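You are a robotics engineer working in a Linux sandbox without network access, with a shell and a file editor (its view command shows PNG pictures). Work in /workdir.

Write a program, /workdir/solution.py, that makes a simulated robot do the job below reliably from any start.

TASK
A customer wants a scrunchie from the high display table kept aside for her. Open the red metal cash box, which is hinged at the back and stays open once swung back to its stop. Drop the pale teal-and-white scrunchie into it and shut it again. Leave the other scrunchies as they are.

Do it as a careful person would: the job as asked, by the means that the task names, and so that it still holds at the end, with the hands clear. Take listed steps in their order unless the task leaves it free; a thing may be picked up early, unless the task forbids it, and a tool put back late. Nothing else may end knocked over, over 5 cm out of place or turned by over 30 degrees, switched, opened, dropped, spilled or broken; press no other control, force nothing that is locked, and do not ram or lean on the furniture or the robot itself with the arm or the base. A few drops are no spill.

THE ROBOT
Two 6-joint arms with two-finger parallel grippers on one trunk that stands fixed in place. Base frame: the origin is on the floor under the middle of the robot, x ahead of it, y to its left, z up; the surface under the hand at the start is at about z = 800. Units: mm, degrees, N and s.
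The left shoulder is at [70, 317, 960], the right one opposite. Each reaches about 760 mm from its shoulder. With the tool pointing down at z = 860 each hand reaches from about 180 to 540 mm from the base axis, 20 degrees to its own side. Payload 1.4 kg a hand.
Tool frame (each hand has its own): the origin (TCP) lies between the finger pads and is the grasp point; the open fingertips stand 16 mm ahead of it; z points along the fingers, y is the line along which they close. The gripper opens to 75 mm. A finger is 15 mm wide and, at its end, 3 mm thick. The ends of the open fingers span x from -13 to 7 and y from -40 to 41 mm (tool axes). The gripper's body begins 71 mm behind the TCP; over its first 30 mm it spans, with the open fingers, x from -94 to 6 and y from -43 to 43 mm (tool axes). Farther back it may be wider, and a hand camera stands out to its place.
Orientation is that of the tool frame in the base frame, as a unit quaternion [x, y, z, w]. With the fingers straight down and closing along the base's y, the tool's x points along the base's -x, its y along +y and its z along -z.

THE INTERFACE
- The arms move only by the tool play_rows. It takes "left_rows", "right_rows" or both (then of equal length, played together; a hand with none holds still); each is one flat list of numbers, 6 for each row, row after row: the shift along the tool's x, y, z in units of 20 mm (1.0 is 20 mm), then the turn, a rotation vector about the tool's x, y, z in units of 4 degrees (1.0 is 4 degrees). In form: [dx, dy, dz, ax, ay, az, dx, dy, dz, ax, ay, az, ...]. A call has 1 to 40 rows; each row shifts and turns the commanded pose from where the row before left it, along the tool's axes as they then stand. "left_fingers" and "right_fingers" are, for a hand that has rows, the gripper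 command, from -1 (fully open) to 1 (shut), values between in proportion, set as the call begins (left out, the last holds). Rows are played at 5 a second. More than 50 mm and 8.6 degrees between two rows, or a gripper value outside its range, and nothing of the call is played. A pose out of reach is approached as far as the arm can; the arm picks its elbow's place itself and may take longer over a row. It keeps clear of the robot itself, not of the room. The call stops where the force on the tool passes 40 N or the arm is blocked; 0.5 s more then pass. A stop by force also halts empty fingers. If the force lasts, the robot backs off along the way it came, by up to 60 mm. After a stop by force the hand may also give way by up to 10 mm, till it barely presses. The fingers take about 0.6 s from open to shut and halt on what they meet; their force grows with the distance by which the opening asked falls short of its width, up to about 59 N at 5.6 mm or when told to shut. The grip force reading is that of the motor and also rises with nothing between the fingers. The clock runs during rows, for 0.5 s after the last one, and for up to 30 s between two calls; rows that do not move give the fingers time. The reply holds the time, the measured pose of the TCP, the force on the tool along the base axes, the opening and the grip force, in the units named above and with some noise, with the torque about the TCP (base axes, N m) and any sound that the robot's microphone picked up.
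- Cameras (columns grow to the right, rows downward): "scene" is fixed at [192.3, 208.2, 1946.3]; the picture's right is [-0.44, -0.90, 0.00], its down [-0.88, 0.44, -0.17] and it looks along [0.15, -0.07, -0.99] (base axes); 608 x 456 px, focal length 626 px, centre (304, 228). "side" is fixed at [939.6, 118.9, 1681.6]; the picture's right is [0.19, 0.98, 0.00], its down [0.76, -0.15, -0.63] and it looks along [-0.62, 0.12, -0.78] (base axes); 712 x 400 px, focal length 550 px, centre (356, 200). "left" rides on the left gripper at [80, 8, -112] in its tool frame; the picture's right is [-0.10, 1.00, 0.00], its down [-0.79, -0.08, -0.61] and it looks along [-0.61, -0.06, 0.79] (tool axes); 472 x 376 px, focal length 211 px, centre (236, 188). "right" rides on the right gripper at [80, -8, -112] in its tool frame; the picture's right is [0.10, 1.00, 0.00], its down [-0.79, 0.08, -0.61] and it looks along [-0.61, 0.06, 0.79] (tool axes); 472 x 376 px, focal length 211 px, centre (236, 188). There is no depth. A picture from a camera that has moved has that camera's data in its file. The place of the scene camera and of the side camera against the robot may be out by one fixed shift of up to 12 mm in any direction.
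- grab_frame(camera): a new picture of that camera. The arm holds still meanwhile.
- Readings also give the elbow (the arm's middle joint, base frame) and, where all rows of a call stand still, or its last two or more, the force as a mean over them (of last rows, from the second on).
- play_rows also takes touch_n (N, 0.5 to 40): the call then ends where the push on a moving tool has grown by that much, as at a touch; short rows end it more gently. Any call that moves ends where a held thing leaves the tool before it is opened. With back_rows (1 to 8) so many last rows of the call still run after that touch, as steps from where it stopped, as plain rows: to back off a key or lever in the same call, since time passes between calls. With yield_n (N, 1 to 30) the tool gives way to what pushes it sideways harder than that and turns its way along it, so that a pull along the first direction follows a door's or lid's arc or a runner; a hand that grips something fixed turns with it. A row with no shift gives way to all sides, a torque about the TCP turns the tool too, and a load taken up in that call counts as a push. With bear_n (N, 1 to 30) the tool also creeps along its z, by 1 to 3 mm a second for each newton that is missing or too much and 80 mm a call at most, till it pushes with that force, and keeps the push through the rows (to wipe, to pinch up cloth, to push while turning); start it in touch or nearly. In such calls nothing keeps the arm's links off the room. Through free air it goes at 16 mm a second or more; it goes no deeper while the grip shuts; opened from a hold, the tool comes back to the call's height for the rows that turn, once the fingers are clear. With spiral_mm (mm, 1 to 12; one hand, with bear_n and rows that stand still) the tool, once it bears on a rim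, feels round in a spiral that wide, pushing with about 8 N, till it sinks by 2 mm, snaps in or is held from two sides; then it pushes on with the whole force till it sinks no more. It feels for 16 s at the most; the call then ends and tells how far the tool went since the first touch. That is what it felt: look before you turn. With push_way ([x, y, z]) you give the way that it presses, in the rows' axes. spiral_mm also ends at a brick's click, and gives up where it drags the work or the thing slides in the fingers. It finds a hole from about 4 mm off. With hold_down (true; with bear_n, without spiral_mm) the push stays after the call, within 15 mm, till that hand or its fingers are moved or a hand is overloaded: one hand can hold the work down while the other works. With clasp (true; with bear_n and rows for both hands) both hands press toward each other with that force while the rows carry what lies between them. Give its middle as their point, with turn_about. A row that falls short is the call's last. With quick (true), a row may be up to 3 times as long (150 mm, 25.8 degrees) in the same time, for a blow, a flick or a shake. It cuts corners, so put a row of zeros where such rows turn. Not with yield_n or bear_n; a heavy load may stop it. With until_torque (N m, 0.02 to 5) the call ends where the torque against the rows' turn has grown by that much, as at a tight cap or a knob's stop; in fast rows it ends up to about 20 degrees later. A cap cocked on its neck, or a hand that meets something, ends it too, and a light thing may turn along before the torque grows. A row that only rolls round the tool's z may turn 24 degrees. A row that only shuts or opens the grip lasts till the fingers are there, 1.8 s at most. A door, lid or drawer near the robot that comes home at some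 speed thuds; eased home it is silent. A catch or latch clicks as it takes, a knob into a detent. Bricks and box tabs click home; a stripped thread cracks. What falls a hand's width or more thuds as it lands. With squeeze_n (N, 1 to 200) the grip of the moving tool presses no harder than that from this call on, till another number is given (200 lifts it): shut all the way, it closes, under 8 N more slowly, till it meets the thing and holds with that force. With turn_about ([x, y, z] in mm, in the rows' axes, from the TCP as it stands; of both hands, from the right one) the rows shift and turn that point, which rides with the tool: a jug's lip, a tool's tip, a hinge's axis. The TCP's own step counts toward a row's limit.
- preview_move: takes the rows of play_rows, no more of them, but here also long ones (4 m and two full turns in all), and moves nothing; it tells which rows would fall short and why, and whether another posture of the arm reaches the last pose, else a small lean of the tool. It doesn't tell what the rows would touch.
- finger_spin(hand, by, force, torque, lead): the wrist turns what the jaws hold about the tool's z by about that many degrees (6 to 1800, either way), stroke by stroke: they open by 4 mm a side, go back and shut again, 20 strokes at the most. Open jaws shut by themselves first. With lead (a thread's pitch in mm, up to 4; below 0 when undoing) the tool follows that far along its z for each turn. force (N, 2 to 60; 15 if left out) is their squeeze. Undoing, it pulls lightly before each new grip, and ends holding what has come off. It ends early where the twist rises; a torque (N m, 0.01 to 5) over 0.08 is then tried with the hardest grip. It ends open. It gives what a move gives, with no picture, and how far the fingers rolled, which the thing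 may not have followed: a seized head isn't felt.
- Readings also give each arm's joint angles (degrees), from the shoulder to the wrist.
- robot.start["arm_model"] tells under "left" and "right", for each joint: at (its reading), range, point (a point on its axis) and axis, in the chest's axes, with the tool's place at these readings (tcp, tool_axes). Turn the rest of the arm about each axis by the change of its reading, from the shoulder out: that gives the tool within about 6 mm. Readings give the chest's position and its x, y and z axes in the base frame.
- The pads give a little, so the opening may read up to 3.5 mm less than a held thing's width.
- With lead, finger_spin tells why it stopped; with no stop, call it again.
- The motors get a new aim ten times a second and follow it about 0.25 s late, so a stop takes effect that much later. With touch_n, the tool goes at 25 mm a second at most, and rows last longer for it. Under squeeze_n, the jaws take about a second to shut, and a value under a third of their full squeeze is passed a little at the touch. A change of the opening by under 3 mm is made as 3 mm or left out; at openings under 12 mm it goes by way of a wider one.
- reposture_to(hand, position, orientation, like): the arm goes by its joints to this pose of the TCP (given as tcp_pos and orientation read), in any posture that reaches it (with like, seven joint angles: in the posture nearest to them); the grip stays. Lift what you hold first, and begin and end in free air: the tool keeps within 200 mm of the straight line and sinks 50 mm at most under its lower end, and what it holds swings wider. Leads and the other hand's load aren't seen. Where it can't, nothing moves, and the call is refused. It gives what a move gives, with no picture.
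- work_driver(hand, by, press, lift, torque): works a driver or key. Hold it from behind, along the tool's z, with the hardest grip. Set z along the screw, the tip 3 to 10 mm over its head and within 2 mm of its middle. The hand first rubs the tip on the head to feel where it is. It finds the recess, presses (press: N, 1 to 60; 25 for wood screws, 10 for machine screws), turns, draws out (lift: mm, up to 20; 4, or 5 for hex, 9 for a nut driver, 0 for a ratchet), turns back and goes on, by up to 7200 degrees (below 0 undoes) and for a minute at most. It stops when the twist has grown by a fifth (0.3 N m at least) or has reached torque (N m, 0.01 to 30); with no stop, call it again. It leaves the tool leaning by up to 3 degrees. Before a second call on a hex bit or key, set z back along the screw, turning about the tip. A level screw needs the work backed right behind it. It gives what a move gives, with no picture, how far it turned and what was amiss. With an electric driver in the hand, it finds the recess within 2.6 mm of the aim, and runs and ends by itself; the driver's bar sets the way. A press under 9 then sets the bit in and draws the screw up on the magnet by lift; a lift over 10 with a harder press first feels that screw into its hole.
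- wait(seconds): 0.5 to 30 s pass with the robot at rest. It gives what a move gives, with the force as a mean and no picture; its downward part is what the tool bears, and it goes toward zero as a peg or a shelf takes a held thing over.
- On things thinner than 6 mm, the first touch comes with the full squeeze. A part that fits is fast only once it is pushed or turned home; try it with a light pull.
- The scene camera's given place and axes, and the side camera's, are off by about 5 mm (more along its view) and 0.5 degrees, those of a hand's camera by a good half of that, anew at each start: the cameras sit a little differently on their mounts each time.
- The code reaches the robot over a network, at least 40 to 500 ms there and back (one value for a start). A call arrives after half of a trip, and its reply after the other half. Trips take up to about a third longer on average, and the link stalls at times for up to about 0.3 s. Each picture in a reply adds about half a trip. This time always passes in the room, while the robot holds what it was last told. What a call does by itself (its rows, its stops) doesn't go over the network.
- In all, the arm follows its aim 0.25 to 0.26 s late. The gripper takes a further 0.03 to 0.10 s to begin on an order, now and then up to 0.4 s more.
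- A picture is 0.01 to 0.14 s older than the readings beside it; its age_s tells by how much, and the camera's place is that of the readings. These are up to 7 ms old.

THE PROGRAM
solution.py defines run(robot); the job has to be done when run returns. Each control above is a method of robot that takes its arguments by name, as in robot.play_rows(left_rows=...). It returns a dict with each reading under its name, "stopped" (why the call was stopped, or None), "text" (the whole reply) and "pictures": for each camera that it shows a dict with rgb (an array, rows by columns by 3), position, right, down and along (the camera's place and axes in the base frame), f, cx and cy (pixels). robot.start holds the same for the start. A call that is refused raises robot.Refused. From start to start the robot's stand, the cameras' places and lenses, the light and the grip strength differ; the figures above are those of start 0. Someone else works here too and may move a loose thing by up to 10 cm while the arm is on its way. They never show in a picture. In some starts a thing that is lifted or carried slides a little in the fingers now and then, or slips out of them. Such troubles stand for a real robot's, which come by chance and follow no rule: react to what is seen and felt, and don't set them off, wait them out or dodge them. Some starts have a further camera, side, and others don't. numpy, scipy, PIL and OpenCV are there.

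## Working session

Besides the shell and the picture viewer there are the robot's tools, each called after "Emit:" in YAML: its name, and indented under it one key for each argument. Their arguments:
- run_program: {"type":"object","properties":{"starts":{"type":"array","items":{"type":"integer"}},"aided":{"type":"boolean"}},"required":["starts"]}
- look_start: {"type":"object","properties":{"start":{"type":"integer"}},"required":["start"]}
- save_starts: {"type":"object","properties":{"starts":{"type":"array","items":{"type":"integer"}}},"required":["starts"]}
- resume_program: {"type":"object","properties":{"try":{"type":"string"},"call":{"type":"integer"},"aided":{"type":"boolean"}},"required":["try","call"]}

Start 0 reads:
time: 0.0
left_tcp_pos: [160.1, 536.7, 887.3]
left_orientation: [-0.003, 1.0, 0.008, 0.001]
left_ft_force: [-0.3, 0.8, -1.1]
left_moment: [0.01, 0.01, -0.02]
left_width: 74.9
left_finger_force: 0.0
left_joint angles: [-58.5, 4.5, 0.0, 121.5, 53.2, 90.4, -58.2]
left_elbow: [81.1, 334.8, 1223.0]
right_tcp_pos: [306.2, -300.0, 884.3]
right_orientation: [0.001, 1.0, 0.004, 0.002]
right_ft_force: [0.4, 0.0, -0.5]
right_moment: [-0.01, 0.0, 0.02]
right_width: 74.9
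right_finger_force: 0.1
right_joint angles: [-0.3, 7.9, 0.0, 118.3, 53.6, 89.5, -0.2]
right_elbow: [115.8, -300.2, 1221.0]
chest position: [0.1, 0.1, 959.9]
chest axes: [[1.0, 0.0, 0.0], [0.0, 1.0, 0.0], [0.0, 0.0, 1.0]]
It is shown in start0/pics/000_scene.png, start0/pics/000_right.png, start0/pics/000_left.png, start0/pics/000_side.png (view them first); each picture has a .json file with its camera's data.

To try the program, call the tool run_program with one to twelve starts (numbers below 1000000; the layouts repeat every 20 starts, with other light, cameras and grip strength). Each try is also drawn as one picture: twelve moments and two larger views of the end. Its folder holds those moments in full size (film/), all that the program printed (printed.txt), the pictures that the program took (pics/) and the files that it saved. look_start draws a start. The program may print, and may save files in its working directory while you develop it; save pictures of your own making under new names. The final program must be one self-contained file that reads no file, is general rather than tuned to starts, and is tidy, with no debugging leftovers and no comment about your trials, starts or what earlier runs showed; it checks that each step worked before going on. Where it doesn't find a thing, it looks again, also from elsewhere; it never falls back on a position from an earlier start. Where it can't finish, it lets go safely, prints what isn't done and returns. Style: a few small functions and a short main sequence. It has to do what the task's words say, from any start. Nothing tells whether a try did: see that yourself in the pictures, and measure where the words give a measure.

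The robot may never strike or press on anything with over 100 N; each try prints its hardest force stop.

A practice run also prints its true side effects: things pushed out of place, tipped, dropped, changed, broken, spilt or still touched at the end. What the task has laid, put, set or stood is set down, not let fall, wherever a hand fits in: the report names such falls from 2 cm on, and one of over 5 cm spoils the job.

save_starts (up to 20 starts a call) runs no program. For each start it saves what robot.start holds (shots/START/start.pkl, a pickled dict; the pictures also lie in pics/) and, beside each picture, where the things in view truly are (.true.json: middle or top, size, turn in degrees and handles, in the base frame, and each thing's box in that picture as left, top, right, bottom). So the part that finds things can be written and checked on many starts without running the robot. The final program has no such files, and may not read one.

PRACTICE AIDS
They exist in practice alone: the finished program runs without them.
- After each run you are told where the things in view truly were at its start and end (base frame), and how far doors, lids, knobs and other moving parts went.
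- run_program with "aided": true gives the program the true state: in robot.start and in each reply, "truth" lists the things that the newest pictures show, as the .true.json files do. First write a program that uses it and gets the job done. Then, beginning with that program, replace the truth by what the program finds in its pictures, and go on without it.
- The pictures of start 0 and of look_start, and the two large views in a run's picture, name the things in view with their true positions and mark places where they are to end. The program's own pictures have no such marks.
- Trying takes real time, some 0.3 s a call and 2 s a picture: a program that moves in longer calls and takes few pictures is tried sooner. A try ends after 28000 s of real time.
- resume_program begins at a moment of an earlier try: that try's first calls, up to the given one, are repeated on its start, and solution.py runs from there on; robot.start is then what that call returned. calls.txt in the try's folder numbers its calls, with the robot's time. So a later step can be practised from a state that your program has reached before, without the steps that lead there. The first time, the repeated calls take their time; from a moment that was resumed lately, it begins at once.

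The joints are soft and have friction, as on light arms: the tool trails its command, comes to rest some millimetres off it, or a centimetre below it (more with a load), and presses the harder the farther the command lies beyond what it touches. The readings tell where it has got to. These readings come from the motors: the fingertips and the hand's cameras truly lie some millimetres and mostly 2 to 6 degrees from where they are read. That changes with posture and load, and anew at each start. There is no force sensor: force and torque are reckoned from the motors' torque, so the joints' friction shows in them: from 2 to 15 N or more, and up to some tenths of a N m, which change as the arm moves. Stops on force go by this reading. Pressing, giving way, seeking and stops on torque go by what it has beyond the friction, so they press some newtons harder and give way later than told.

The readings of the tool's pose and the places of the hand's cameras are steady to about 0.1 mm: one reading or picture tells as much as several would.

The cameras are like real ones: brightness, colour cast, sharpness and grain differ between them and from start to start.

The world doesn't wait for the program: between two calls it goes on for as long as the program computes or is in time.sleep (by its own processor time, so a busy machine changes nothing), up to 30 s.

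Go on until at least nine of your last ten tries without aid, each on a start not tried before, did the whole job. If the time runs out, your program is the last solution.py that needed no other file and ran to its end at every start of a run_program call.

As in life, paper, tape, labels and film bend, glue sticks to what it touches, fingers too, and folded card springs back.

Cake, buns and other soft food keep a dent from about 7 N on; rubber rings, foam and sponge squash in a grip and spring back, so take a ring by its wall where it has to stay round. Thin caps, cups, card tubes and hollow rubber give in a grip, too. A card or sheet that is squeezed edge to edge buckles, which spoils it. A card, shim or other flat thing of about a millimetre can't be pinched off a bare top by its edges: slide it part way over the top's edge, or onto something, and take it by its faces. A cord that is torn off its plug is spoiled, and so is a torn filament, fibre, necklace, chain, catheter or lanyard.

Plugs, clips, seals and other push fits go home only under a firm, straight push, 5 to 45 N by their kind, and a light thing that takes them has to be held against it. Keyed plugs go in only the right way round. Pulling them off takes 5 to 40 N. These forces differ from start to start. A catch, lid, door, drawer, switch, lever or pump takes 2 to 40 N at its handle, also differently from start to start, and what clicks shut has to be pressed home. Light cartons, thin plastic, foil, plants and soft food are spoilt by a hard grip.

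```bash
cd /workdir; ls -laR . | head -50; cat start0/pics/*.json; nproc; free -g; python3 -c "import cv2, scipy, numpy; print(cv2.__version__, scipy.__version__, numpy.__version__)"; pip list 2>/dev/null
```

```text
.:
total 16
drwxr-xr-x  4 agent agent 4096 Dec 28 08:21 .
drwxr-xr-x 22 root  root  4096 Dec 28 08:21 ..
drwxr-xr-x  2 agent agent 4096 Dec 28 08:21 pics
drwxr-xr-x  3 agent agent 4096 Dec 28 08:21 start0

./pics:
total 8
drwxr-xr-x 2 agent agent 4096 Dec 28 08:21 .
drwxr-xr-x 4 agent agent 4096 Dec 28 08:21 ..

./start0:
total 12
drwxr-xr-x 3 agent agent 4096 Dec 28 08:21 .
drwxr-xr-x 4 agent agent 4096 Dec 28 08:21 ..
drwxr-xr-x 2 agent agent 4096 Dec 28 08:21 pics

./start0/pics:
total 1584
drwxr-xr-x 2 agent agent   4096 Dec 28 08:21 .
drwxr-xr-x 3 agent agent   4096 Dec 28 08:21 ..
-rw-r--r-- 1 agent agent    195 Jan  1  1970 000_left.json
-rw-r--r-- 1 agent agent 309446 Jan  1  1970 000_left.png
-rw-r--r-- 1 agent agent    195 Jan  1  1970 000_right.json
-rw-r--r-- 1 agent agent 297339 Jan  1  1970 000_right.png
-rw-r--r-- 1 agent agent    197 Jan  1  1970 000_scene.json
-rw-r--r-- 1 agent agent 459551 Jan  1  1970 000_scene.png
-rw-r--r-- 1 agent agent    194 Jan  1  1970 000_side.json
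-rw-r--r-- 1 agent agent 524183 Jan  1  1970 000_side.png
{"position": [79.6, 543.0, 998.6], "right": [0.0922, 0.9956, 0.0161], "down": [0.7868, -0.0828, 0.6116], "along": [0.6104, -0.0437, -0.7909], "f": 210.9, "cx": 236.0, "cy": 188.0, "age_s": 0.053}{"position": [226.0, -309.2, 995.6], "right": [-0.0974, 0.9952, 0.0093], "down": [0.7852, 0.071, 0.6152], "along": [0.6115, 0.0673, -0.7884], "f": 210.9, "cx": 236.0, "cy": 188.0, "age_s": 0.032}{"position": [192.3, 208.2, 1946.3], "right": [-0.4436, -0.8962, 0.0], "down": [-0.8835, 0.4373, -0.1682], "along": [0.1508, -0.0746, -0.9858], "f": 626.4, "cx": 304.0, "cy": 228.0, "age_s": 0.116}{"position": [939.6, 118.9, 1681.6], "right": [0.188, 0.9822, 0.0], "down": [0.7632, -0.1461, -0.6294], "along": [-0.6182, 0.1183, -0.7771], "f": 549.5, "cx": 356.0, "cy": 200.0, "age_s": 0.098}2
               total        used        free      shared  buff/cache   available
Mem:               3           0           3           0           0           3
Swap:              0           0           0
4.12.0 1.16.1 2.3.5
```

View /workdir/start0/pics/000_scene.png

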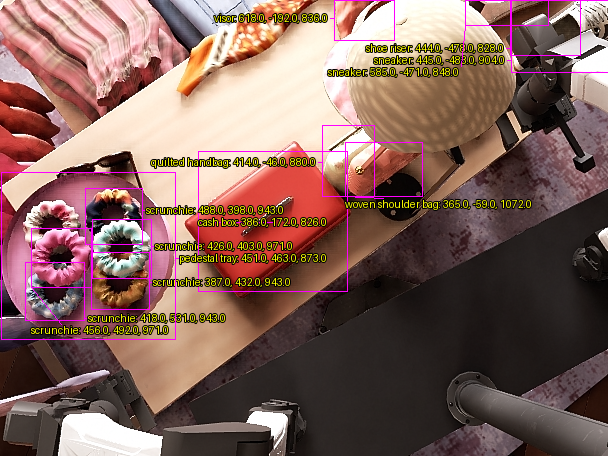

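View /workdir/start0/pics/000_side.png

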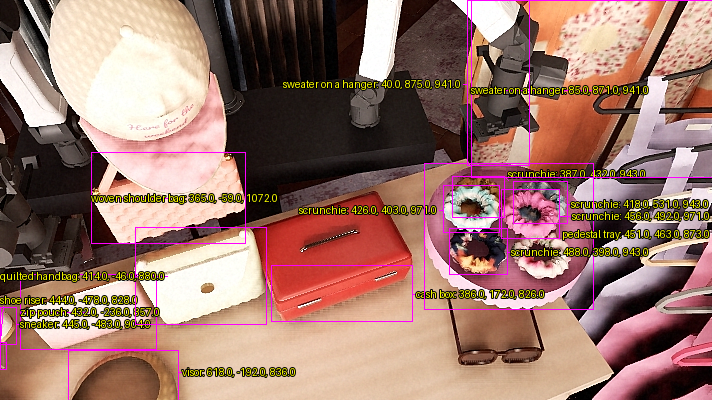

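View /workdir/start0/pics/000_right.png

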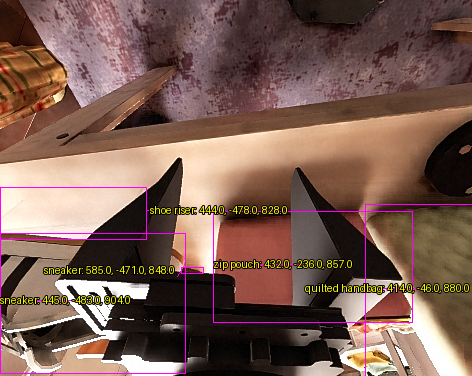

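View /workdir/start0/pics/000_left.png

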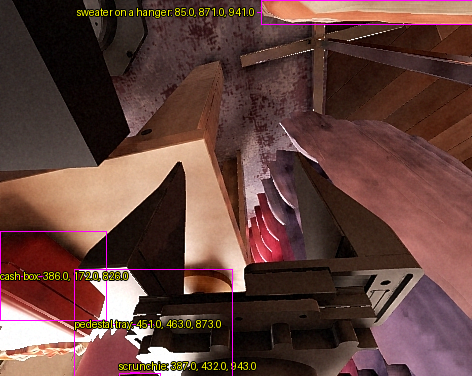

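Emit:
save_starts:
  starts: [0,1,2,3,4,5,6,7,8,9,10,11,12,13,14,15,16,17,18,19]

```text
shots/0: start.pkl, pics/000_scene.true.json, pics/000_right.true.json, pics/000_left.true.json, pics/000_side.true.json
shots/1: start.pkl, pics/000_scene.true.json, pics/000_right.true.json, pics/000_left.true.json, pics/000_side.true.json
shots/2: start.pkl, pics/000_scene.true.json, pics/000_right.true.json, pics/000_left.true.json, pics/000_side.true.json
shots/3: start.pkl, pics/000_scene.true.json, pics/000_right.true.json, pics/000_left.true.json, pics/000_side.true.json
shots/4: start.pkl, pics/000_scene.true.json, pics/000_right.true.json, pics/000_left.true.json, pics/000_side.true.json
shots/5: start.pkl, pics/000_scene.true.json, pics/000_right.true.json, pics/000_left.true.json, pics/000_side.true.json
shots/6: start.pkl, pics/000_scene.true.json, pics/000_right.true.json, pics/000_left.true.json, pics/000_side.true.json
shots/7: start.pkl, pics/000_scene.true.json, pics/000_right.true.json, pics/000_left.true.json, pics/000_side.true.json
shots/8: start.pkl, pics/000_scene.true.json, pics/000_right.true.json, pics/000_left.true.json, pics/000_side.true.json
shots/9: start.pkl, pics/000_scene.true.json, pics/000_right.true.json, pics/000_left.true.json, pics/000_side.true.json
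shots/10: start.pkl, pics/000_scene.true.json, pics/000_right.true.json, pics/000_left.true.json, pics/000_side.true.json
shots/11: start.pkl, pics/000_scene.true.json, pics/000_right.true.json, pics/000_left.true.json, pics/000_side.true.json
shots/12: start.pkl, pics/000_scene.true.json, pics/000_right.true.json, pics/000_left.true.json, pics/000_side.true.json
shots/13: start.pkl, pics/000_scene.true.json, pics/000_right.true.json, pics/000_left.true.json, pics/000_side.true.json
shots/14: start.pkl, pics/000_scene.true.json, pics/000_right.true.json, pics/000_left.true.json, pics/000_side.true.json
start 15: the simulator could not run this start; take another
shots/16: start.pkl, pics/000_scene.true.json, pics/000_right.true.json, pics/000_left.true.json, pics/000_side.true.json
shots/17: start.pkl, pics/000_scene.true.json, pics/000_right.true.json, pics/000_left.true.json, pics/000_side.true.json
shots/18: start.pkl, pics/000_scene.true.json, pics/000_right.true.json, pics/000_left.true.json, pics/000_side.true.json
shots/19: start.pkl, pics/000_scene.true.json, pics/000_right.true.json, pics/000_left.true.json, pics/000_side.true.json
```

```bash
cd /workdir; ls shots/0 shots/0/pics; cat shots/0/pics/000_scene.true.json; echo; python3 -c "
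import pickle
s=pickle.load(open('shots/0/start.pkl','rb'))
for k,v in s.items():
    if k!='pictures': print(k, repr(v))
print({k:{a:(b if a!='rgb' else b.shape) for a,b in v.items()} for k,v in s['pictures'].items()})
"
```

```text
shots/0:
pics
start.pkl

shots/0/pics:
000_left.json
000_left.png
000_left.true.json
000_right.json
000_right.png
000_right.true.json
000_scene.json
000_scene.png
000_scene.true.json
000_side.json
000_side.png
000_side.true.json
{"time_s": 0.0, "things": [{"name": "scrunchie", "centre": [426.0, 403.0, 971.0], "size": [88.0, 84.0, 28.0], "yaw": -10.0, "tilt": 1, "foot_top_z": [957.0, 986.0], "box": [92, 219, 151, 278]}, {"name": "cash box", "centre": [386.0, 172.0, 826.0], "size": [250.0, 168.0, 53.0], "yaw": -79.0, "tilt": 0, "foot_top_z": [800.0, 853.0], "box": [198, 151, 347, 291]}, {"name": "zip pouch", "centre": [432.0, -236.0, 857.0], "size": [176.0, 41.0, 115.0], "yaw": 100.0, "tilt": 0, "foot_top_z": [800.0, 915.0]}, {"name": "shoe riser", "centre": [444.0, -478.0, 828.0], "size": [160.0, 100.0, 56.0], "yaw": 100.0, "tilt": 0, "foot_top_z": [800.0, 856.0], "box": [510, 0, 580, 55]}, {"name": "sneaker", "centre": [445.0, -483.0, 904.0], "size": [250.0, 85.0, 97.0], "yaw": 94.0, "tilt": 0, "foot_top_z": [856.0, 953.0], "box": [511, 0, 608, 72]}, {"name": "scrunchie", "centre": [387.0, 432.0, 943.0], "size": [88.0, 84.0, 28.0], "yaw": -110.0, "tilt": 0, "foot_top_z": [929.0, 957.0], "box": [91, 252, 149, 309]}, {"name": "scrunchie", "centre": [418.0, 531.0, 943.0], "size": [88.0, 84.0, 28.0], "yaw": -160.0, "tilt": 0, "foot_top_z": [929.0, 957.0], "box": [25, 262, 84, 320]}, {"name": "quilted handbag", "centre": [414.0, -46.0, 880.0], "size": [186.0, 64.0, 160.0], "yaw": 100.0, "tilt": 0, "foot_top_z": [800.0, 960.0], "box": [322, 125,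 374, 196]}, {"name": "woven shoulder bag", "centre": [365.0, -59.0, 1072.0], "size": [201.0, 41.0, 194.0], "yaw": 100.0, "tilt": 0, "foot_top_z": [975.0, 1169.0], "box": [345, 142, 422, 196]}, {"name": "pedestal tray", "centre": [451.0, 463.0, 873.0], "size": [268.0, 268.0, 146.0], "yaw": 100.0, "tilt": 0, "foot_top_z": [800.0, 946.0], "box": [1, 172, 175, 339]}, {"name": "scrunchie", "centre": [456.0, 492.0, 971.0], "size": [88.0, 84.0, 28.0], "yaw": -60.0, "tilt": 1, "foot_top_z": [957.0, 986.0], "box": [31, 228, 91, 287]}, {"name": "visor", "centre": [618.0, -192.0, 836.0], "size": [172.0, 261.0, 72.0], "yaw": 96.0, "tilt": 0, "foot_top_z": [800.0, 872.0], "box": [334, 0, 394, 40]}, {"name": "sneaker", "centre": [585.0, -471.0, 848.0], "size": [250.0, 85.0, 97.0], "yaw": 92.0, "tilt": 0, "foot_top_z": [800.0, 897.0], "box": [465, 0, 548, 25]}, {"name": "sweater on a hanger", "centre": [85.0, 871.0, 941.0], "size": [570.0, 23.0, 747.0], "yaw": 86.0, "tilt": 0, "foot_top_z": [567.0, 1314.0]}, {"name": "sweater on a hanger", "centre": [40.0, 875.0, 941.0], "size": [566.0, 23.0, 746.0], "yaw": 86.0, "tilt": 0, "foot_top_z": [568.0, 1314.0]}, {"name": "scrunchie", "centre": [488.0, 398.0, 943.0], "size": [88.0, 84.0, 28.0], "yaw": 100.0, "tilt": 0, "foot_top_z": [929.0, 957.0], "box": [85, 188, 142, 244]}]}
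stopped None
text 'time: 0.0\nleft_tcp_pos: [160.1, 536.7, 887.3]\nleft_orientation: [-0.003, 1.0, 0.008, 0.001]\nleft_ft_force: [-0.3, 0.8, -1.1]\nleft_moment: [0.01, 0.01, -0.02]\nleft_width: 74.9\nleft_finger_force: 0.0\nleft_joint angles: [-58.5, 4.5, 0.0, 121.5, 53.2, 90.4, -58.2]\nleft_elbow: [81.1, 334.8, 1223.0]\nright_tcp_pos: [306.2, -300.0, 884.3]\nright_orientation: [0.001, 1.0, 0.004, 0.002]\nright_ft_force: [0.4, 0.0, -0.5]\nright_moment: [-0.01, 0.0, 0.02]\nright_width: 74.9\nright_finger_force: 0.1\nright_joint angles: [-0.3, 7.9, 0.0, 118.3, 53.6, 89.5, -0.2]\nright_elbow: [115.8, -300.2, 1221.0]\nchest position: [0.1, 0.1, 959.9]\nchest axes: [[1.0, 0.0, 0.0], [0.0, 1.0, 0.0], [0.0, 0.0, 1.0]]'
time 0.0
left_tcp_pos [160.1, 536.7, 887.3]
left_orientation [-0.003, 1.0, 0.008, 0.001]
left_ft_force [-0.3, 0.8, -1.1]
left_moment [0.01, 0.01, -0.02]
left_width 74.9
left_finger_force 0.0
left_joint angles [-58.5, 4.5, 0.0, 121.5, 53.2, 90.4, -58.2]
left_elbow [81.1, 334.8, 1223.0]
right_tcp_pos [306.2, -300.0, 884.3]
right_orientation [0.001, 1.0, 0.004, 0.002]
right_ft_force [0.4, 0.0, -0.5]
right_moment [-0.01, 0.0, 0.02]
right_width 74.9
right_finger_force 0.1
right_joint angles [-0.3, 7.9, 0.0, 118.3, 53.6, 89.5, -0.2]
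right_elbow [115.8, -300.2, 1221.0]
chest position [0.1, 0.1, 959.9]
chest axes [[1.0, 0.0, 0.0], [0.0, 1.0, 0.0], [0.0, 0.0, 1.0]]
arm_model {'left': {'at': [-58.47, 4.51, 0.0, 121.54, 53.2, 90.4, -58.22], 'range': [[-148.0, 173.0], [-88.0, 118.0], [0.0, 0.0], [2.0, 175.0], [-88.0, 88.0], [2.0, 178.0], [-118.0, 118.0]], 'point': [[60.0, 300.0, -40.9], [70.5, 317.0, 0.0], [70.5, 317.0, 0.0], [81.3, 334.7, 263.2], [203.4, 533.7, 167.5], [224.5, 568.2, 94.1], [203.9, 535.0, 58.3]], 'axis': [[0.0, 0.0, -1.0], [-0.8524, 0.523, 0.0], [0.0, 0.0, 0.0], [-0.8524, 0.523, 0.0], [-0.8524, 0.523, 0.0], [0.5229, 0.8523, 0.0132], [-0.0009, -0.0149, 0.9999]], 'slides': [False, False, False, False, False, False, False], 'tcp': [160.0, 536.8, -72.8], 'tool_axes': [[-1.0, -0.0044, -0.001], [-0.0044, 0.9999, 0.0149], [0.0009, 0.0149, -0.9999]]}, 'right': {'at': [-0.29, 7.94, 0.0, 118.31, 53.59, 89.5, -0.23], 'range': [[-148.0, 173.0], [-88.0, 118.0], [0.0, 0.0], [2.0, 175.0], [-88.0, 88.0], [2.0, 178.0], [-118.0, 118.0]], 'point': [[60.0, -300.0, -40.9], [80.0, -300.1, 0.0], [80.0, -300.1, 0.0], [116.5, -300.3, 261.5], [349.5, -301.4, 165.0], [389.2, -301.7, 91.1], [349.8, -301.2, 55.7]], 'axis': [[0.0, 0.0, 1.0], [0.005, 1.0, 0.0], [0.0, 0.0, 0.0], [0.005, 1.0, 0.0], [0.005, 1.0, 0.0], [-1.0, 0.005, -0.0027], [0.0027, 0.0086, -1.0]], 'slides': [False, False, False, False, False, False, False], 'tcp': [306.2, -300.0, -75.4], 'tool_axes': [[-1.0, 0.001, -0.0027], [0.001, 1.0, 0.0086], [0.0027, 0.0086, -1.0]]}}
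{'scene': {'position': array([ 192.3,  208.2, 1946.3]), 'right': array([-0.4436, -0.8962,  0.    ]), 'down': array([-0.8835,  0.4373, -0.1682]), 'along': array([ 0.1508, -0.0746, -0.9858]), 'f': 626.4, 'cx': 304.0, 'cy': 228.0, 'age_s': 0.116, 'rgb': (456, 608, 3)}, 'right': {'position': array([ 226. , -309.2,  995.6]), 'right': array([-0.0974,  0.9952,  0.0093]), 'down': array([0.7852, 0.071 , 0.6152]), 'along': array([ 0.6115,  0.0673, -0.7884]), 'f': 210.9, 'cx': 236.0, 'cy': 188.0, 'age_s': 0.032, 'rgb': (376, 472, 3)}, 'left': {'position': array([ 79.6, 543. , 998.6]), 'right': array([0.0922, 0.9956, 0.0161]), 'down': array([ 0.7868, -0.0828,  0.6116]), 'along': array([ 0.6104, -0.0437, -0.7909]), 'f': 210.9, 'cx': 236.0, 'cy': 188.0, 'age_s': 0.053, 'rgb': (376, 472, 3)}, 'side': {'position': array([ 939.6,  118.9, 1681.6]), 'right': array([0.188 , 0.9822, 0.    ]), 'down': array([ 0.7632, -0.1461, -0.6294]), 'along': array([-0.6182,  0.1183, -0.7771]), 'f': 549.5, 'cx': 356.0, 'cy': 200.0, 'age_s': 0.098, 'rgb': (400, 712, 3)}}
```

```bash
cd /workdir; mkdir -p tools view; cat > tools/sum.py <<'E'
import pickle, json, glob, numpy as np
from PIL import Image
ims=[];ims2=[]
for i in range(20):
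    try: s=pickle.load(open(f'shots/{i}/start.pkl','rb'))
    except: continue
    print('=====',i, s['left_tcp_pos'], s['left_orientation'], s['right_tcp_pos'], s['right_orientation'], s['chest position'], list(s['pictures']))
    p=s['pictures']['scene']; print('  scene',p['position'],p['along'],p['f'],p['rgb'].shape)
    T={}
    for f in glob.glob(f'shots/{i}/pics/*.true.json'):
        for t in json.load(open(f))['things']:
            T[(t['name'],tuple(t['centre']))]=t
    for k in sorted(T):
        t=T[k]
        if t['name'] in('cash box','scrunchie','pedestal tray'): print('  ',t['name'],t['centre'],t['size'],t['yaw'],t['tilt'],[k for k in t if k not in ('name','centre','size','yaw','tilt','foot_top_z','box')])
    print('   others:',[(T[k]['name'],[int(a) for a in T[k]['centre']]) for k in sorted(T) if T[k]['name'] not in('cash box','scrunchie','pedestal tray','sweater on a hanger')])
E
python3 tools/sum.py
```

```text
===== 0 [160.1, 536.7, 887.3] [-0.003, 1.0, 0.008, 0.001] [306.2, -300.0, 884.3] [0.001, 1.0, 0.004, 0.002] [0.1, 0.1, 959.9] ['scene', 'right', 'left', 'side']
  scene [ 192.3  208.2 1946.3] [ 0.1508 -0.0746 -0.9858] 626.4 (456, 608, 3)
   cash box [386.0, 172.0, 826.0] [250.0, 168.0, 53.0] -79.0 0 []
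   pedestal tray [451.0, 463.0, 873.0] [268.0, 268.0, 146.0] 100.0 0 []
   scrunchie [387.0, 432.0, 943.0] [88.0, 84.0, 28.0] -110.0 0 []
   scrunchie [418.0, 531.0, 943.0] [88.0, 84.0, 28.0] -160.0 0 []
   scrunchie [426.0, 403.0, 971.0] [88.0, 84.0, 28.0] -10.0 1 []
   scrunchie [456.0, 492.0, 971.0] [88.0, 84.0, 28.0] -60.0 1 []
   scrunchie [488.0, 398.0, 943.0] [88.0, 84.0, 28.0] 100.0 0 []
   others: [('quilted handbag', [414, -46, 880]), ('shoe riser', [444, -478, 828]), ('sneaker', [445, -483, 904]), ('sneaker', [585, -471, 848]), ('visor', [618, -192, 836]), ('woven shoulder bag', [365, -59, 1072]), ('zip pouch', [432, -236, 857])]
===== 1 [188.8, 623.2, 888.0] [-0.001, 1.0, 0.003, 0.004] [395.8, -299.5, 884.4] [-0.002, 1.0, 0.003, -0.003] [-0.0, -0.1, 960.1] ['scene', 'right', 'left', 'side']
  scene [-178.9  200.9 2243.2] [ 0.401  -0.0166 -0.9159] 626.4 (456, 608, 3)
   cash box [457.0, 243.0, 826.0] [250.0, 168.0, 53.0] -79.0 0 []
   pedestal tray [521.0, 534.0, 873.0] [268.0, 268.0, 146.0] 100.0 0 []
   scrunchie [458.0, 502.0, 943.0] [88.0, 84.0, 28.0] -110.0 0 []
   scrunchie [489.0, 601.0, 943.0] [88.0, 84.0, 28.0] -160.0 0 []
   scrunchie [497.0, 473.0, 971.0] [88.0, 84.0, 28.0] -10.0 1 []
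   scrunchie [526.0, 563.0, 971.0] [88.0, 84.0, 28.0] -60.0 1 []
   others: [('quilted handbag', [484, 25, 880]), ('shoe riser', [515, -407, 828]), ('sneaker', [516, -412, 904]), ('sneaker', [656, -400, 848]), ('visor', [689, -121, 836]), ('woven shoulder bag', [436, 11, 1072]), ('zip pouch', [503, -165, 857])]
===== 2 [159.8, 536.5, 881.9] [-0.002, 1.0, -0.005, -0.001] [306.5, -300.5, 884.6] [-0.005, 1.0, -0.003, 0.002] [-0.2, 0.0, 960.0] ['scene', 'right', 'left', 'side']
  scene [ -53.7  311.4 1889.6] [ 0.3267 -0.1305 -0.9361] 624.7 (456, 608, 3)
   cash box [422.0, 208.0, 826.0] [250.0, 168.0, 53.0] -79.0 0 []
   pedestal tray [486.0, 498.0, 873.0] [268.0, 268.0, 146.0] 100.0 0 []
   scrunchie [423.0, 467.0, 943.0] [88.0, 84.0, 28.0] -110.0 0 []
   scrunchie [454.0, 566.0, 943.0] [88.0, 84.0, 28.0] -160.0 0 []
   scrunchie [461.0, 438.0, 971.0] [88.0, 84.0, 28.0] -10.0 1 []
   scrunchie [491.0, 528.0, 971.0] [88.0, 84.0, 28.0] -60.0 1 []
   scrunchie [523.0, 434.0, 943.0] [88.0, 84.0, 28.0] 100.0 0 []
   others: [('quilted handbag', [449, -10, 880]), ('shoe riser', [479, -443, 828]), ('sneaker', [480, -448, 904]), ('sneaker', [620, -436, 848]), ('visor', [654, -157, 836]), ('woven shoulder bag', [401, -24, 1072]), ('zip pouch', [467, -201, 857])]
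===== 3 [159.2, 535.7, 881.8] [-0.001, 1.0, 0.002, -0.004] [306.8, -300.3, 884.6] [0.0, 1.0, 0.003, 0.003] [0.1, 0.1, 960.0] ['scene', 'right', 'left', 'side']
  scene [  43.1  108.6 1911.1] [ 0.3106 -0.0037 -0.9505] 626.4 (456, 608, 3)
   cash box [386.0, 172.0, 826.0] [250.0, 168.0, 53.0] -79.0 0 []
   pedestal tray [451.0, 463.0, 873.0] [268.0, 268.0, 146.0] 100.0 0 []
   scrunchie [387.0, 432.0, 943.0] [88.0, 84.0, 28.0] -110.0 0 []
   scrunchie [418.0, 531.0, 943.0] [88.0, 84.0, 28.0] -160.0 0 []
   scrunchie [426.0, 403.0, 971.0] [88.0, 84.0, 28.0] -10.0 1 []
   scrunchie [456.0, 492.0, 971.0] [88.0, 84.0, 28.0] -60.0 1 []
   scrunchie [488.0, 398.0, 943.0] [88.0, 84.0, 28.0] 100.0 0 []
   scrunchie [514.0, 495.0, 943.0] [88.0, 84.0, 28.0] 150.0 0 []
   others: [('quilted handbag', [414, -46, 880]), ('shoe riser', [444, -478, 828]), ('sneaker', [445, -483, 904]), ('sneaker', [585, -471, 848]), ('visor', [618, -192, 836]), ('woven shoulder bag', [365, -59, 1072]), ('zip pouch', [432, -236, 857])]
===== 4 [187.2, 624.2, 886.0] [-0.002, 1.0, 0.006, -0.002] [394.0, -301.0, 884.6] [-0.003, 1.0, -0.003, -0.007] [-0.1, 0.0, 960.1] ['scene', 'right', 'left', 'side']
  scene [ -58.2  125.5 2283. ] [ 3.411e-01  9.000e-04 -9.400e-01] 626.4 (456, 608, 3)
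   cash box [457.0, 243.0, 826.0] [250.0, 168.0, 53.0] -79.0 0 []
   pedestal tray [521.0, 534.0, 873.0] [268.0, 268.0, 146.0] 100.0 0 []
   scrunchie [458.0, 502.0, 943.0] [88.0, 84.0, 28.0] -110.0 0 []
   scrunchie [489.0, 601.0, 943.0] [88.0, 84.0, 28.0] -160.0 0 []
   scrunchie [497.0, 473.0, 971.0] [88.0, 84.0, 28.0] -10.0 1 []
   scrunchie [526.0, 563.0, 971.0] [88.0, 84.0, 28.0] -60.0 1 []
   others: [('quilted handbag', [484, 25, 880]), ('shoe riser', [515, -407, 828]), ('sneaker', [516, -412, 904]), ('sneaker', [656, -400, 848]), ('visor', [689, -121, 836]), ('woven shoulder bag', [436, 11, 1072]), ('zip pouch', [503, -165, 857])]
===== 5 [158.7, 539.5, 884.6] [0.0, 1.0, 0.0, -0.005] [306.1, -298.0, 884.6] [-0.004, 1.0, 0.003, 0.002] [0.2, 0.1, 960.1] ['scene', 'right', 'left', 'side']
  scene [   3.5  443.9 2254.6] [ 0.202  -0.1609 -0.9661] 626.4 (456, 608, 3)
   cash box [422.0, 208.0, 826.0] [250.0, 168.0, 53.0] -79.0 0 []
   pedestal tray [486.0, 498.0, 873.0] [268.0, 268.0, 146.0] 100.0 0 []
   scrunchie [423.0, 467.0, 943.0] [88.0, 84.0, 28.0] -110.0 0 []
   scrunchie [454.0, 566.0, 943.0] [88.0, 84.0, 28.0] -160.0 0 []
   scrunchie [461.0, 438.0, 971.0] [88.0, 84.0, 28.0] -10.0 1 []
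   scrunchie [491.0, 528.0, 971.0] [88.0, 84.0, 28.0] -60.0 1 []
   scrunchie [523.0, 434.0, 943.0] [88.0, 84.0, 28.0] 100.0 0 []
   others: [('quilted handbag', [449, -10, 880]), ('shoe riser', [479, -443, 828]), ('sneaker', [480, -448, 904]), ('sneaker', [620, -436, 848]), ('visor', [654, -157, 836]), ('woven shoulder bag', [401, -24, 1072]), ('zip pouch', [467, -201, 857])]
===== 6 [162.1, 535.9, 887.4] [-0.002, 1.0, 0.006, 0.007] [306.1, -299.3, 884.4] [-0.002, 1.0, 0.003, 0.001] [-0.1, -0.0, 959.9] ['scene', 'right', 'left', 'side']
  scene [  49.7  -97.5 1877.2] [ 0.3601  0.195  -0.9123] 616.6 (456, 608, 3)
   cash box [386.0, 172.0, 826.0] [250.0, 168.0, 53.0] -79.0 0 []
   pedestal tray [451.0, 463.0, 873.0] [268.0, 268.0, 146.0] 100.0 0 []
   scrunchie [387.0, 432.0, 943.0] [88.0, 84.0, 28.0] -110.0 0 []
   scrunchie [418.0, 531.0, 943.0] [88.0, 84.0, 28.0] -160.0 0 []
   scrunchie [426.0, 403.0, 971.0] [88.0, 84.0, 28.0] -10.0 1 []
   scrunchie [456.0, 492.0, 971.0] [88.0, 84.0, 28.0] -60.0 1 []
   scrunchie [488.0, 398.0, 943.0] [88.0, 84.0, 28.0] 100.0 0 []
   scrunchie [514.0, 495.0, 943.0] [88.0, 84.0, 28.0] 150.0 0 []
   others: [('quilted handbag', [414, -46, 880]), ('shoe riser', [444, -478, 828]), ('sneaker', [445, -483, 904]), ('sneaker', [585, -471, 848]), ('visor', [618, -192, 836]), ('woven shoulder bag', [365, -59, 1072]), ('zip pouch', [432, -236, 857])]
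===== 7 [187.1, 624.3, 888.1] [-0.001, 1.0, 0.005, -0.001] [398.2, -302.3, 884.7] [-0.001, 1.0, -0.002, 0.003] [0.0, 0.1, 959.9] ['scene', 'right', 'left', 'side']
  scene [ 745.3  238.5 1918.5] [-0.3108 -0.0752 -0.9475] 623.9 (456, 608, 3)
   cash box [457.0, 243.0, 826.0] [250.0, 168.0, 53.0] -79.0 0 []
   pedestal tray [521.0, 534.0, 873.0] [268.0, 268.0, 146.0] 100.0 0 []
   scrunchie [458.0, 502.0, 943.0] [88.0, 84.0, 28.0] -110.0 0 []
   scrunchie [489.0, 601.0, 943.0] [88.0, 84.0, 28.0] -160.0 0 []
   scrunchie [497.0, 473.0, 971.0] [88.0, 84.0, 28.0] -10.0 1 []
   scrunchie [526.0, 563.0, 971.0] [88.0, 84.0, 28.0] -60.0 1 []
   others: [('quilted handbag', [484, 25, 880]), ('shoe riser', [515, -407, 828]), ('sneaker', [516, -412, 904]), ('sneaker', [656, -400, 848]), ('visor', [689, -121, 836]), ('woven shoulder bag', [436, 11, 1072]), ('zip pouch', [503, -165, 857])]
===== 8 [159.4, 536.7, 885.8] [-0.001, 1.0, 0.002, 0.003] [306.2, -300.0, 884.6] [-0.001, 1.0, 0.003, 0.002] [-0.1, 0.1, 960.1] ['scene', 'right', 'left', 'side']
  scene [ 171.    82.5 1950.5] [ 0.242   0.0406 -0.9694] 626.4 (456, 608, 3)
   cash box [422.0, 208.0, 826.0] [250.0, 168.0, 53.0] -79.0 0 []
   pedestal tray [486.0, 498.0, 873.0] [268.0, 268.0, 146.0] 100.0 0 []
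   scrunchie [423.0, 467.0, 943.0] [88.0, 84.0, 28.0] -110.0 0 []
   scrunchie [454.0, 566.0, 943.0] [88.0, 84.0, 28.0] -160.0 0 []
   scrunchie [461.0, 438.0, 971.0] [88.0, 84.0, 28.0] -10.0 1 []
   scrunchie [491.0, 528.0, 971.0] [88.0, 84.0, 28.0] -60.0 1 []
   scrunchie [523.0, 434.0, 943.0] [88.0, 84.0, 28.0] 100.0 0 []
   scrunchie [550.0, 530.0, 943.0] [88.0, 84.0, 28.0] 150.0 0 []
   others: [('quilted handbag', [449, -10, 880]), ('shoe riser', [479, -443, 828]), ('sneaker', [480, -448, 904]), ('sneaker', [620, -436, 848]), ('visor', [654, -157, 836]), ('woven shoulder bag', [401, -24, 1072]), ('zip pouch', [467, -201, 857])]
===== 9 [162.1, 536.3, 887.8] [-0.002, 1.0, 0.008, 0.007] [306.2, -299.1, 884.2] [-0.003, 1.0, 0.003, 0.002] [0.0, 0.3, 960.2] ['scene', 'right', 'left', 'side']
  scene [ 207.5   92.2 1941.9] [ 0.1516  0.0184 -0.9883] 626.4 (456, 608, 3)
   cash box [386.0, 172.0, 826.0] [250.0, 168.0, 53.0] -79.0 0 []
   pedestal tray [451.0, 463.0, 873.0] [268.0, 268.0, 146.0] 100.0 0 []
   scrunchie [387.0, 432.0, 943.0] [88.0, 84.0, 28.0] -110.0 0 []
   scrunchie [418.0, 531.0, 943.0] [88.0, 84.0, 28.0] -160.0 0 []
   scrunchie [426.0, 403.0, 971.0] [88.0, 84.0, 28.0] -10.0 1 []
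   scrunchie [456.0, 492.0, 971.0] [88.0, 84.0, 28.0] -60.0 1 []
   scrunchie [488.0, 398.0, 943.0] [88.0, 84.0, 28.0] 100.0 0 []
   scrunchie [514.0, 495.0, 943.0] [88.0, 84.0, 28.0] 150.0 0 []
   others: [('quilted handbag', [414, -46, 880]), ('shoe riser', [444, -478, 828]), ('sneaker', [445, -483, 904]), ('sneaker', [585, -471, 848]), ('visor', [618, -192, 836]), ('woven shoulder bag', [365, -59, 1072]), ('zip pouch', [432, -236, 857])]
===== 10 [187.0, 624.3, 887.2] [-0.001, 1.0, 0.006, -0.002] [397.8, -300.2, 884.5] [-0.005, 1.0, -0.003, 0.002] [-0.2, 0.1, 960.0] ['scene', 'right', 'left', 'side']
  scene [ 309.7   47.7 1983.3] [ 0.0633  0.1064 -0.9923] 416.0 (456, 608, 3)
   cash box [457.0, 243.0, 826.0] [250.0, 168.0, 53.0] -79.0 0 []
   pedestal tray [521.0, 534.0, 873.0] [268.0, 268.0, 146.0] 100.0 0 []
   scrunchie [458.0, 502.0, 943.0] [88.0, 84.0, 28.0] -110.0 0 []
   scrunchie [489.0, 601.0, 943.0] [88.0, 84.0, 28.0] -160.0 0 []
   scrunchie [497.0, 473.0, 971.0] [88.0, 84.0, 28.0] -10.0 1 []
   scrunchie [526.0, 563.0, 971.0] [88.0, 84.0, 28.0] -60.0 1 []
   others: [('quilted handbag', [484, 25, 880]), ('shoe riser', [515, -407, 828]), ('sneaker', [516, -412, 904]), ('sneaker', [656, -400, 848]), ('visor', [689, -121, 836]), ('woven shoulder bag', [436, 11, 1072]), ('zip pouch', [503, -165, 857])]
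===== 11 [158.3, 535.1, 881.3] [-0.001, 1.0, -0.008, -0.003] [307.2, -300.2, 884.6] [-0.005, 1.0, -0.004, 0.004] [-0.0, -0.1, 959.8] ['scene', 'right', 'left', 'side']
  scene [  -3.2  307.4 1905. ] [ 0.342  -0.1444 -0.9285] 626.4 (456, 608, 3)
   cash box [422.0, 208.0, 826.0] [250.0, 168.0, 53.0] -79.0 0 []
   pedestal tray [486.0, 498.0, 873.0] [268.0, 268.0, 146.0] 100.0 0 []
   scrunchie [423.0, 467.0, 943.0] [88.0, 84.0, 28.0] -110.0 0 []
   scrunchie [454.0, 566.0, 943.0] [88.0, 84.0, 28.0] -160.0 0 []
   scrunchie [461.0, 438.0, 971.0] [88.0, 84.0, 28.0] -10.0 1 []
   scrunchie [491.0, 528.0, 971.0] [88.0, 84.0, 28.0] -60.0 1 []
   scrunchie [523.0, 434.0, 943.0] [88.0, 84.0, 28.0] 100.0 0 []
   others: [('quilted handbag', [449, -10, 880]), ('shoe riser', [479, -443, 828]), ('sneaker', [480, -448, 904]), ('sneaker', [620, -436, 848]), ('visor', [654, -157, 836]), ('woven shoulder bag', [401, -24, 1072]), ('zip pouch', [467, -201, 857])]
===== 12 [187.2, 624.5, 887.0] [-0.002, 1.0, 0.006, -0.001] [397.4, -302.3, 884.6] [-0.001, 1.0, -0.003, 0.002] [-0.0, 0.1, 959.9] ['scene', 'right', 'left', 'side']
  scene [ 279.1  232.2 2001.9] [ 0.1253 -0.06   -0.9903] 625.9 (456, 608, 3)
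   cash box [457.0, 243.0, 826.0] [250.0, 168.0, 53.0] -79.0 0 []
   pedestal tray [521.0, 534.0, 873.0] [268.0, 268.0, 146.0] 100.0 0 []
   scrunchie [458.0, 502.0, 943.0] [88.0, 84.0, 28.0] -110.0 0 []
   scrunchie [489.0, 601.0, 943.0] [88.0, 84.0, 28.0] -160.0 0 []
   scrunchie [497.0, 473.0, 971.0] [88.0, 84.0, 28.0] -10.0 1 []
   scrunchie [526.0, 563.0, 971.0] [88.0, 84.0, 28.0] -60.0 1 []
   others: [('buckle sandal', [766, -423, 834]), ('quilted handbag', [484, 25, 880]), ('shoe riser', [515, -407, 828]), ('sneaker', [516, -412, 904]), ('sneaker', [656, -400, 848]), ('visor', [689, -121, 836]), ('woven shoulder bag', [436, 11, 1072]), ('zip pouch', [503, -165, 857])]
===== 13 [162.6, 542.2, 889.9] [-0.001, 1.0, 0.01, 0.008] [305.4, -299.9, 884.4] [-0.005, 1.0, -0.003, 0.0] [-0.1, 0.0, 960.0] ['scene', 'right', 'left', 'side']
  scene [ -56.6  256.3 1887.8] [ 0.3998 -0.1114 -0.9098] 626.1 (456, 608, 3)
   cash box [422.0, 208.0, 826.0] [250.0, 168.0, 53.0] -79.0 0 []
   pedestal tray [486.0, 498.0, 873.0] [268.0, 268.0, 146.0] 100.0 0 []
   scrunchie [423.0, 467.0, 943.0] [88.0, 84.0, 28.0] -110.0 0 []
   scrunchie [454.0, 566.0, 943.0] [88.0, 84.0, 28.0] -160.0 0 []
   scrunchie [461.0, 438.0, 971.0] [88.0, 84.0, 28.0] -10.0 1 []
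   scrunchie [491.0, 528.0, 971.0] [88.0, 84.0, 28.0] -60.0 1 []
   scrunchie [523.0, 434.0, 943.0] [88.0, 84.0, 28.0] 100.0 0 []
   scrunchie [550.0, 530.0, 943.0] [88.0, 84.0, 28.0] 150.0 0 []
   others: [('quilted handbag', [449, -10, 880]), ('shoe riser', [479, -443, 828]), ('sneaker', [480, -448, 904]), ('sneaker', [620, -436, 848]), ('visor', [654, -157, 836]), ('woven shoulder bag', [401, -24, 1072]), ('zip pouch', [467, -201, 857])]
===== 14 [186.4, 624.1, 895.3] [-0.002, 1.0, 0.005, -0.003] [400.1, -299.9, 889.0] [-0.005, 1.0, -0.004, 0.003] [-0.0, 0.1, 960.0] ['scene', 'right', 'left', 'side']
  scene [ 273.3  199.7 1998.6] [ 0.1308  0.0948 -0.9869] 626.4 (456, 608, 3)
   cash box [457.0, 243.0, 826.0] [250.0, 168.0, 53.0] -79.0 0 []
   pedestal tray [521.0, 534.0, 873.0] [268.0, 268.0, 146.0] 100.0 0 []
   scrunchie [458.0, 502.0, 943.0] [88.0, 84.0, 28.0] -110.0 0 []
   scrunchie [489.0, 601.0, 943.0] [88.0, 84.0, 28.0] -160.0 0 []
   scrunchie [497.0, 473.0, 971.0] [88.0, 84.0, 28.0] -10.0 1 []
   scrunchie [526.0, 563.0, 971.0] [88.0, 84.0, 28.0] -60.0 1 []
   others: [('quilted handbag', [484, 25, 880]), ('shoe riser', [515, -407, 828]), ('sneaker', [516, -412, 904]), ('sneaker', [656, -400, 848]), ('visor', [689, -121, 836]), ('woven shoulder bag', [436, 11, 1072]), ('zip pouch', [503, -165, 857])]
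===== 16 [157.8, 534.3, 882.2] [-0.003, 1.0, -0.009, -0.003] [307.1, -300.6, 884.6] [-0.004, 1.0, -0.003, 0.003] [0.0, 0.1, 960.1] ['scene', 'right', 'left', 'side']
  scene [ 188.7  110.4 1959.2] [ 0.2042  0.0147 -0.9788] 626.4 (456, 608, 3)
   cash box [422.0, 208.0, 826.0] [250.0, 168.0, 53.0] -79.0 0 []
   pedestal tray [486.0, 498.0, 873.0] [268.0, 268.0, 146.0] 100.0 0 []
   scrunchie [423.0, 467.0, 943.0] [88.0, 84.0, 28.0] -110.0 0 []
   scrunchie [454.0, 566.0, 943.0] [88.0, 84.0, 28.0] -160.0 0 []
   scrunchie [461.0, 438.0, 971.0] [88.0, 84.0, 28.0] -10.0 1 []
   scrunchie [491.0, 528.0, 971.0] [88.0, 84.0, 28.0] -60.0 1 []
   scrunchie [523.0, 434.0, 943.0] [88.0, 84.0, 28.0] 100.0 0 []
   others: [('quilted handbag', [449, -10, 880]), ('shoe riser', [479, -443, 828]), ('sneaker', [480, -448, 904]), ('sneaker', [620, -436, 848]), ('visor', [654, -157, 836]), ('woven shoulder bag', [401, -24, 1072]), ('zip pouch', [467, -201, 857])]
===== 17 [159.3, 535.8, 880.9] [-0.001, 1.0, -0.006, -0.001] [308.9, -299.9, 884.9] [0.0, 1.0, 0.003, 0.007] [-0.0, 0.2, 959.8] ['scene', 'right', 'left', 'side']
  scene [ 232.3  236.4 1961. ] [ 0.1346 -0.0762 -0.988 ] 626.4 (456, 608, 3)
   cash box [422.0, 208.0, 826.0] [250.0, 168.0, 53.0] -79.0 0 []
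   pedestal tray [486.0, 498.0, 873.0] [268.0, 268.0, 146.0] 100.0 0 []
   scrunchie [423.0, 467.0, 943.0] [88.0, 84.0, 28.0] -110.0 0 []
   scrunchie [454.0, 566.0, 943.0] [88.0, 84.0, 28.0] -160.0 0 []
   scrunchie [461.0, 438.0, 971.0] [88.0, 84.0, 28.0] -10.0 1 []
   scrunchie [491.0, 528.0, 971.0] [88.0, 84.0, 28.0] -60.0 1 []
   scrunchie [523.0, 434.0, 943.0] [88.0, 84.0, 28.0] 100.0 0 []
   others: [('quilted handbag', [449, -10, 880]), ('shoe riser', [479, -443, 828]), ('sneaker', [480, -448, 904]), ('sneaker', [620, -436, 848]), ('visor', [654, -157, 836]), ('woven shoulder bag', [401, -24, 1072]), ('zip pouch', [467, -201, 857])]
===== 18 [161.8, 540.0, 884.4] [-0.001, 1.0, -0.001, 0.003] [306.3, -299.9, 884.6] [-0.004, 1.0, -0.003, 0.002] [-0.1, -0.1, 960.0] ['scene', 'right', 'left', 'side']
  scene [  15.5  174.6 1914. ] [ 0.3477 -0.0451 -0.9365] 616.1 (456, 608, 3)
   cash box [422.0, 208.0, 826.0] [250.0, 168.0, 53.0] -79.0 0 []
   pedestal tray [485.0, 501.0, 873.0] [268.0, 268.0, 146.0] 95.0 0 []
   scrunchie [419.0, 476.0, 943.0] [88.0, 84.0, 28.0] -115.0 0 []
   scrunchie [455.0, 444.0, 971.0] [88.0, 84.0, 28.0] -15.0 1 []
   scrunchie [458.0, 571.0, 943.0] [88.0, 84.0, 28.0] -165.0 0 []
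   scrunchie [491.0, 530.0, 971.0] [88.0, 84.0, 28.0] -65.0 1 []
   scrunchie [516.0, 434.0, 943.0] [88.0, 84.0, 28.0] 95.0 0 []
   scrunchie [550.0, 527.0, 943.0] [88.0, 84.0, 28.0] 145.0 0 []
   others: [('quilted handbag', [449, -10, 880]), ('shoe riser', [479, -443, 828]), ('sneaker', [480, -448, 904]), ('sneaker', [620, -436, 848]), ('visor', [654, -157, 836]), ('woven shoulder bag', [401, -24, 1072]), ('zip pouch', [467, -201, 857])]
===== 19 [160.0, 537.7, 883.6] [-0.003, 1.0, -0.003, 0.0] [307.0, -298.8, 884.5] [-0.004, 1.0, 0.004, 0.004] [0.2, -0.1, 960.1] ['scene', 'right', 'left', 'side']
  scene [   6.2  216.1 1919.7] [ 0.3399 -0.0762 -0.9374] 621.6 (456, 608, 3)
   cash box [422.0, 208.0, 826.0] [250.0, 168.0, 53.0] -79.0 0 []
   pedestal tray [486.0, 499.0, 873.0] [268.0, 268.0, 146.0] 99.0 0 []
   scrunchie [422.0, 469.0, 943.0] [88.0, 84.0, 28.0] -111.0 0 []
   scrunchie [455.0, 567.0, 943.0] [88.0, 84.0, 28.0] -161.0 0 []
   scrunchie [461.0, 439.0, 971.0] [88.0, 84.0, 28.0] -11.0 1 []
   scrunchie [491.0, 528.0, 971.0] [88.0, 84.0, 28.0] -61.0 1 []
   scrunchie [522.0, 434.0, 943.0] [88.0, 84.0, 28.0] 99.0 0 []
   others: [('quilted handbag', [449, -10, 880]), ('shoe riser', [479, -443, 828]), ('sneaker', [480, -448, 904]), ('sneaker', [620, -436, 848]), ('visor', [654, -157, 836]), ('woven shoulder bag', [401, -24, 1072]), ('zip pouch', [467, -201, 857])]
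```

```bash
cd /workdir; cat > tools/mont.py <<'E'
import pickle, numpy as np, cv2, sys
def mont(ims, cols, w, h, out):
    rows=(len(ims)+cols-1)//cols
    M=np.zeros((rows*h,cols*w,3),np.uint8)
    for k,(n,im) in enumerate(ims):
        s=min(w/im.shape[1],h/im.shape[0]); im=cv2.resize(im,(int(im.shape[1]*s),int(im.shape[0]*s)),interpolation=cv2.INTER_AREA if s<1 else cv2.INTER_CUBIC)
        im=im.copy(); cv2.putText(im,str(n),(4,18),0,0.6,(0,255,0),2)
        M[k//cols*h:k//cols*h+im.shape[0],k%cols*w:k%cols*w+im.shape[1]]=im
    cv2.imwrite(out,M[...,::-1])
if __name__=='__main__':
    S={}
    for i in range(20):
        try: S[i]=pickle.load(open(f'shots/{i}/start.pkl','rb'))
        except: pass
    L=[(i,s['pictures']['scene']['rgb']) for i,s in S.items()]
    mont(L[:9],3,608,456,'view/sc1.png'); mont(L[9:],3,608,456,'view/sc2.png')
    L=[(i,s['pictures']['side']['rgb']) for i,s in S.items() if 'side' in s['pictures']]
    mont(L,4,500,300,'view/sd.png')
E
python3 tools/mont.py
```

```text
(no output)
```

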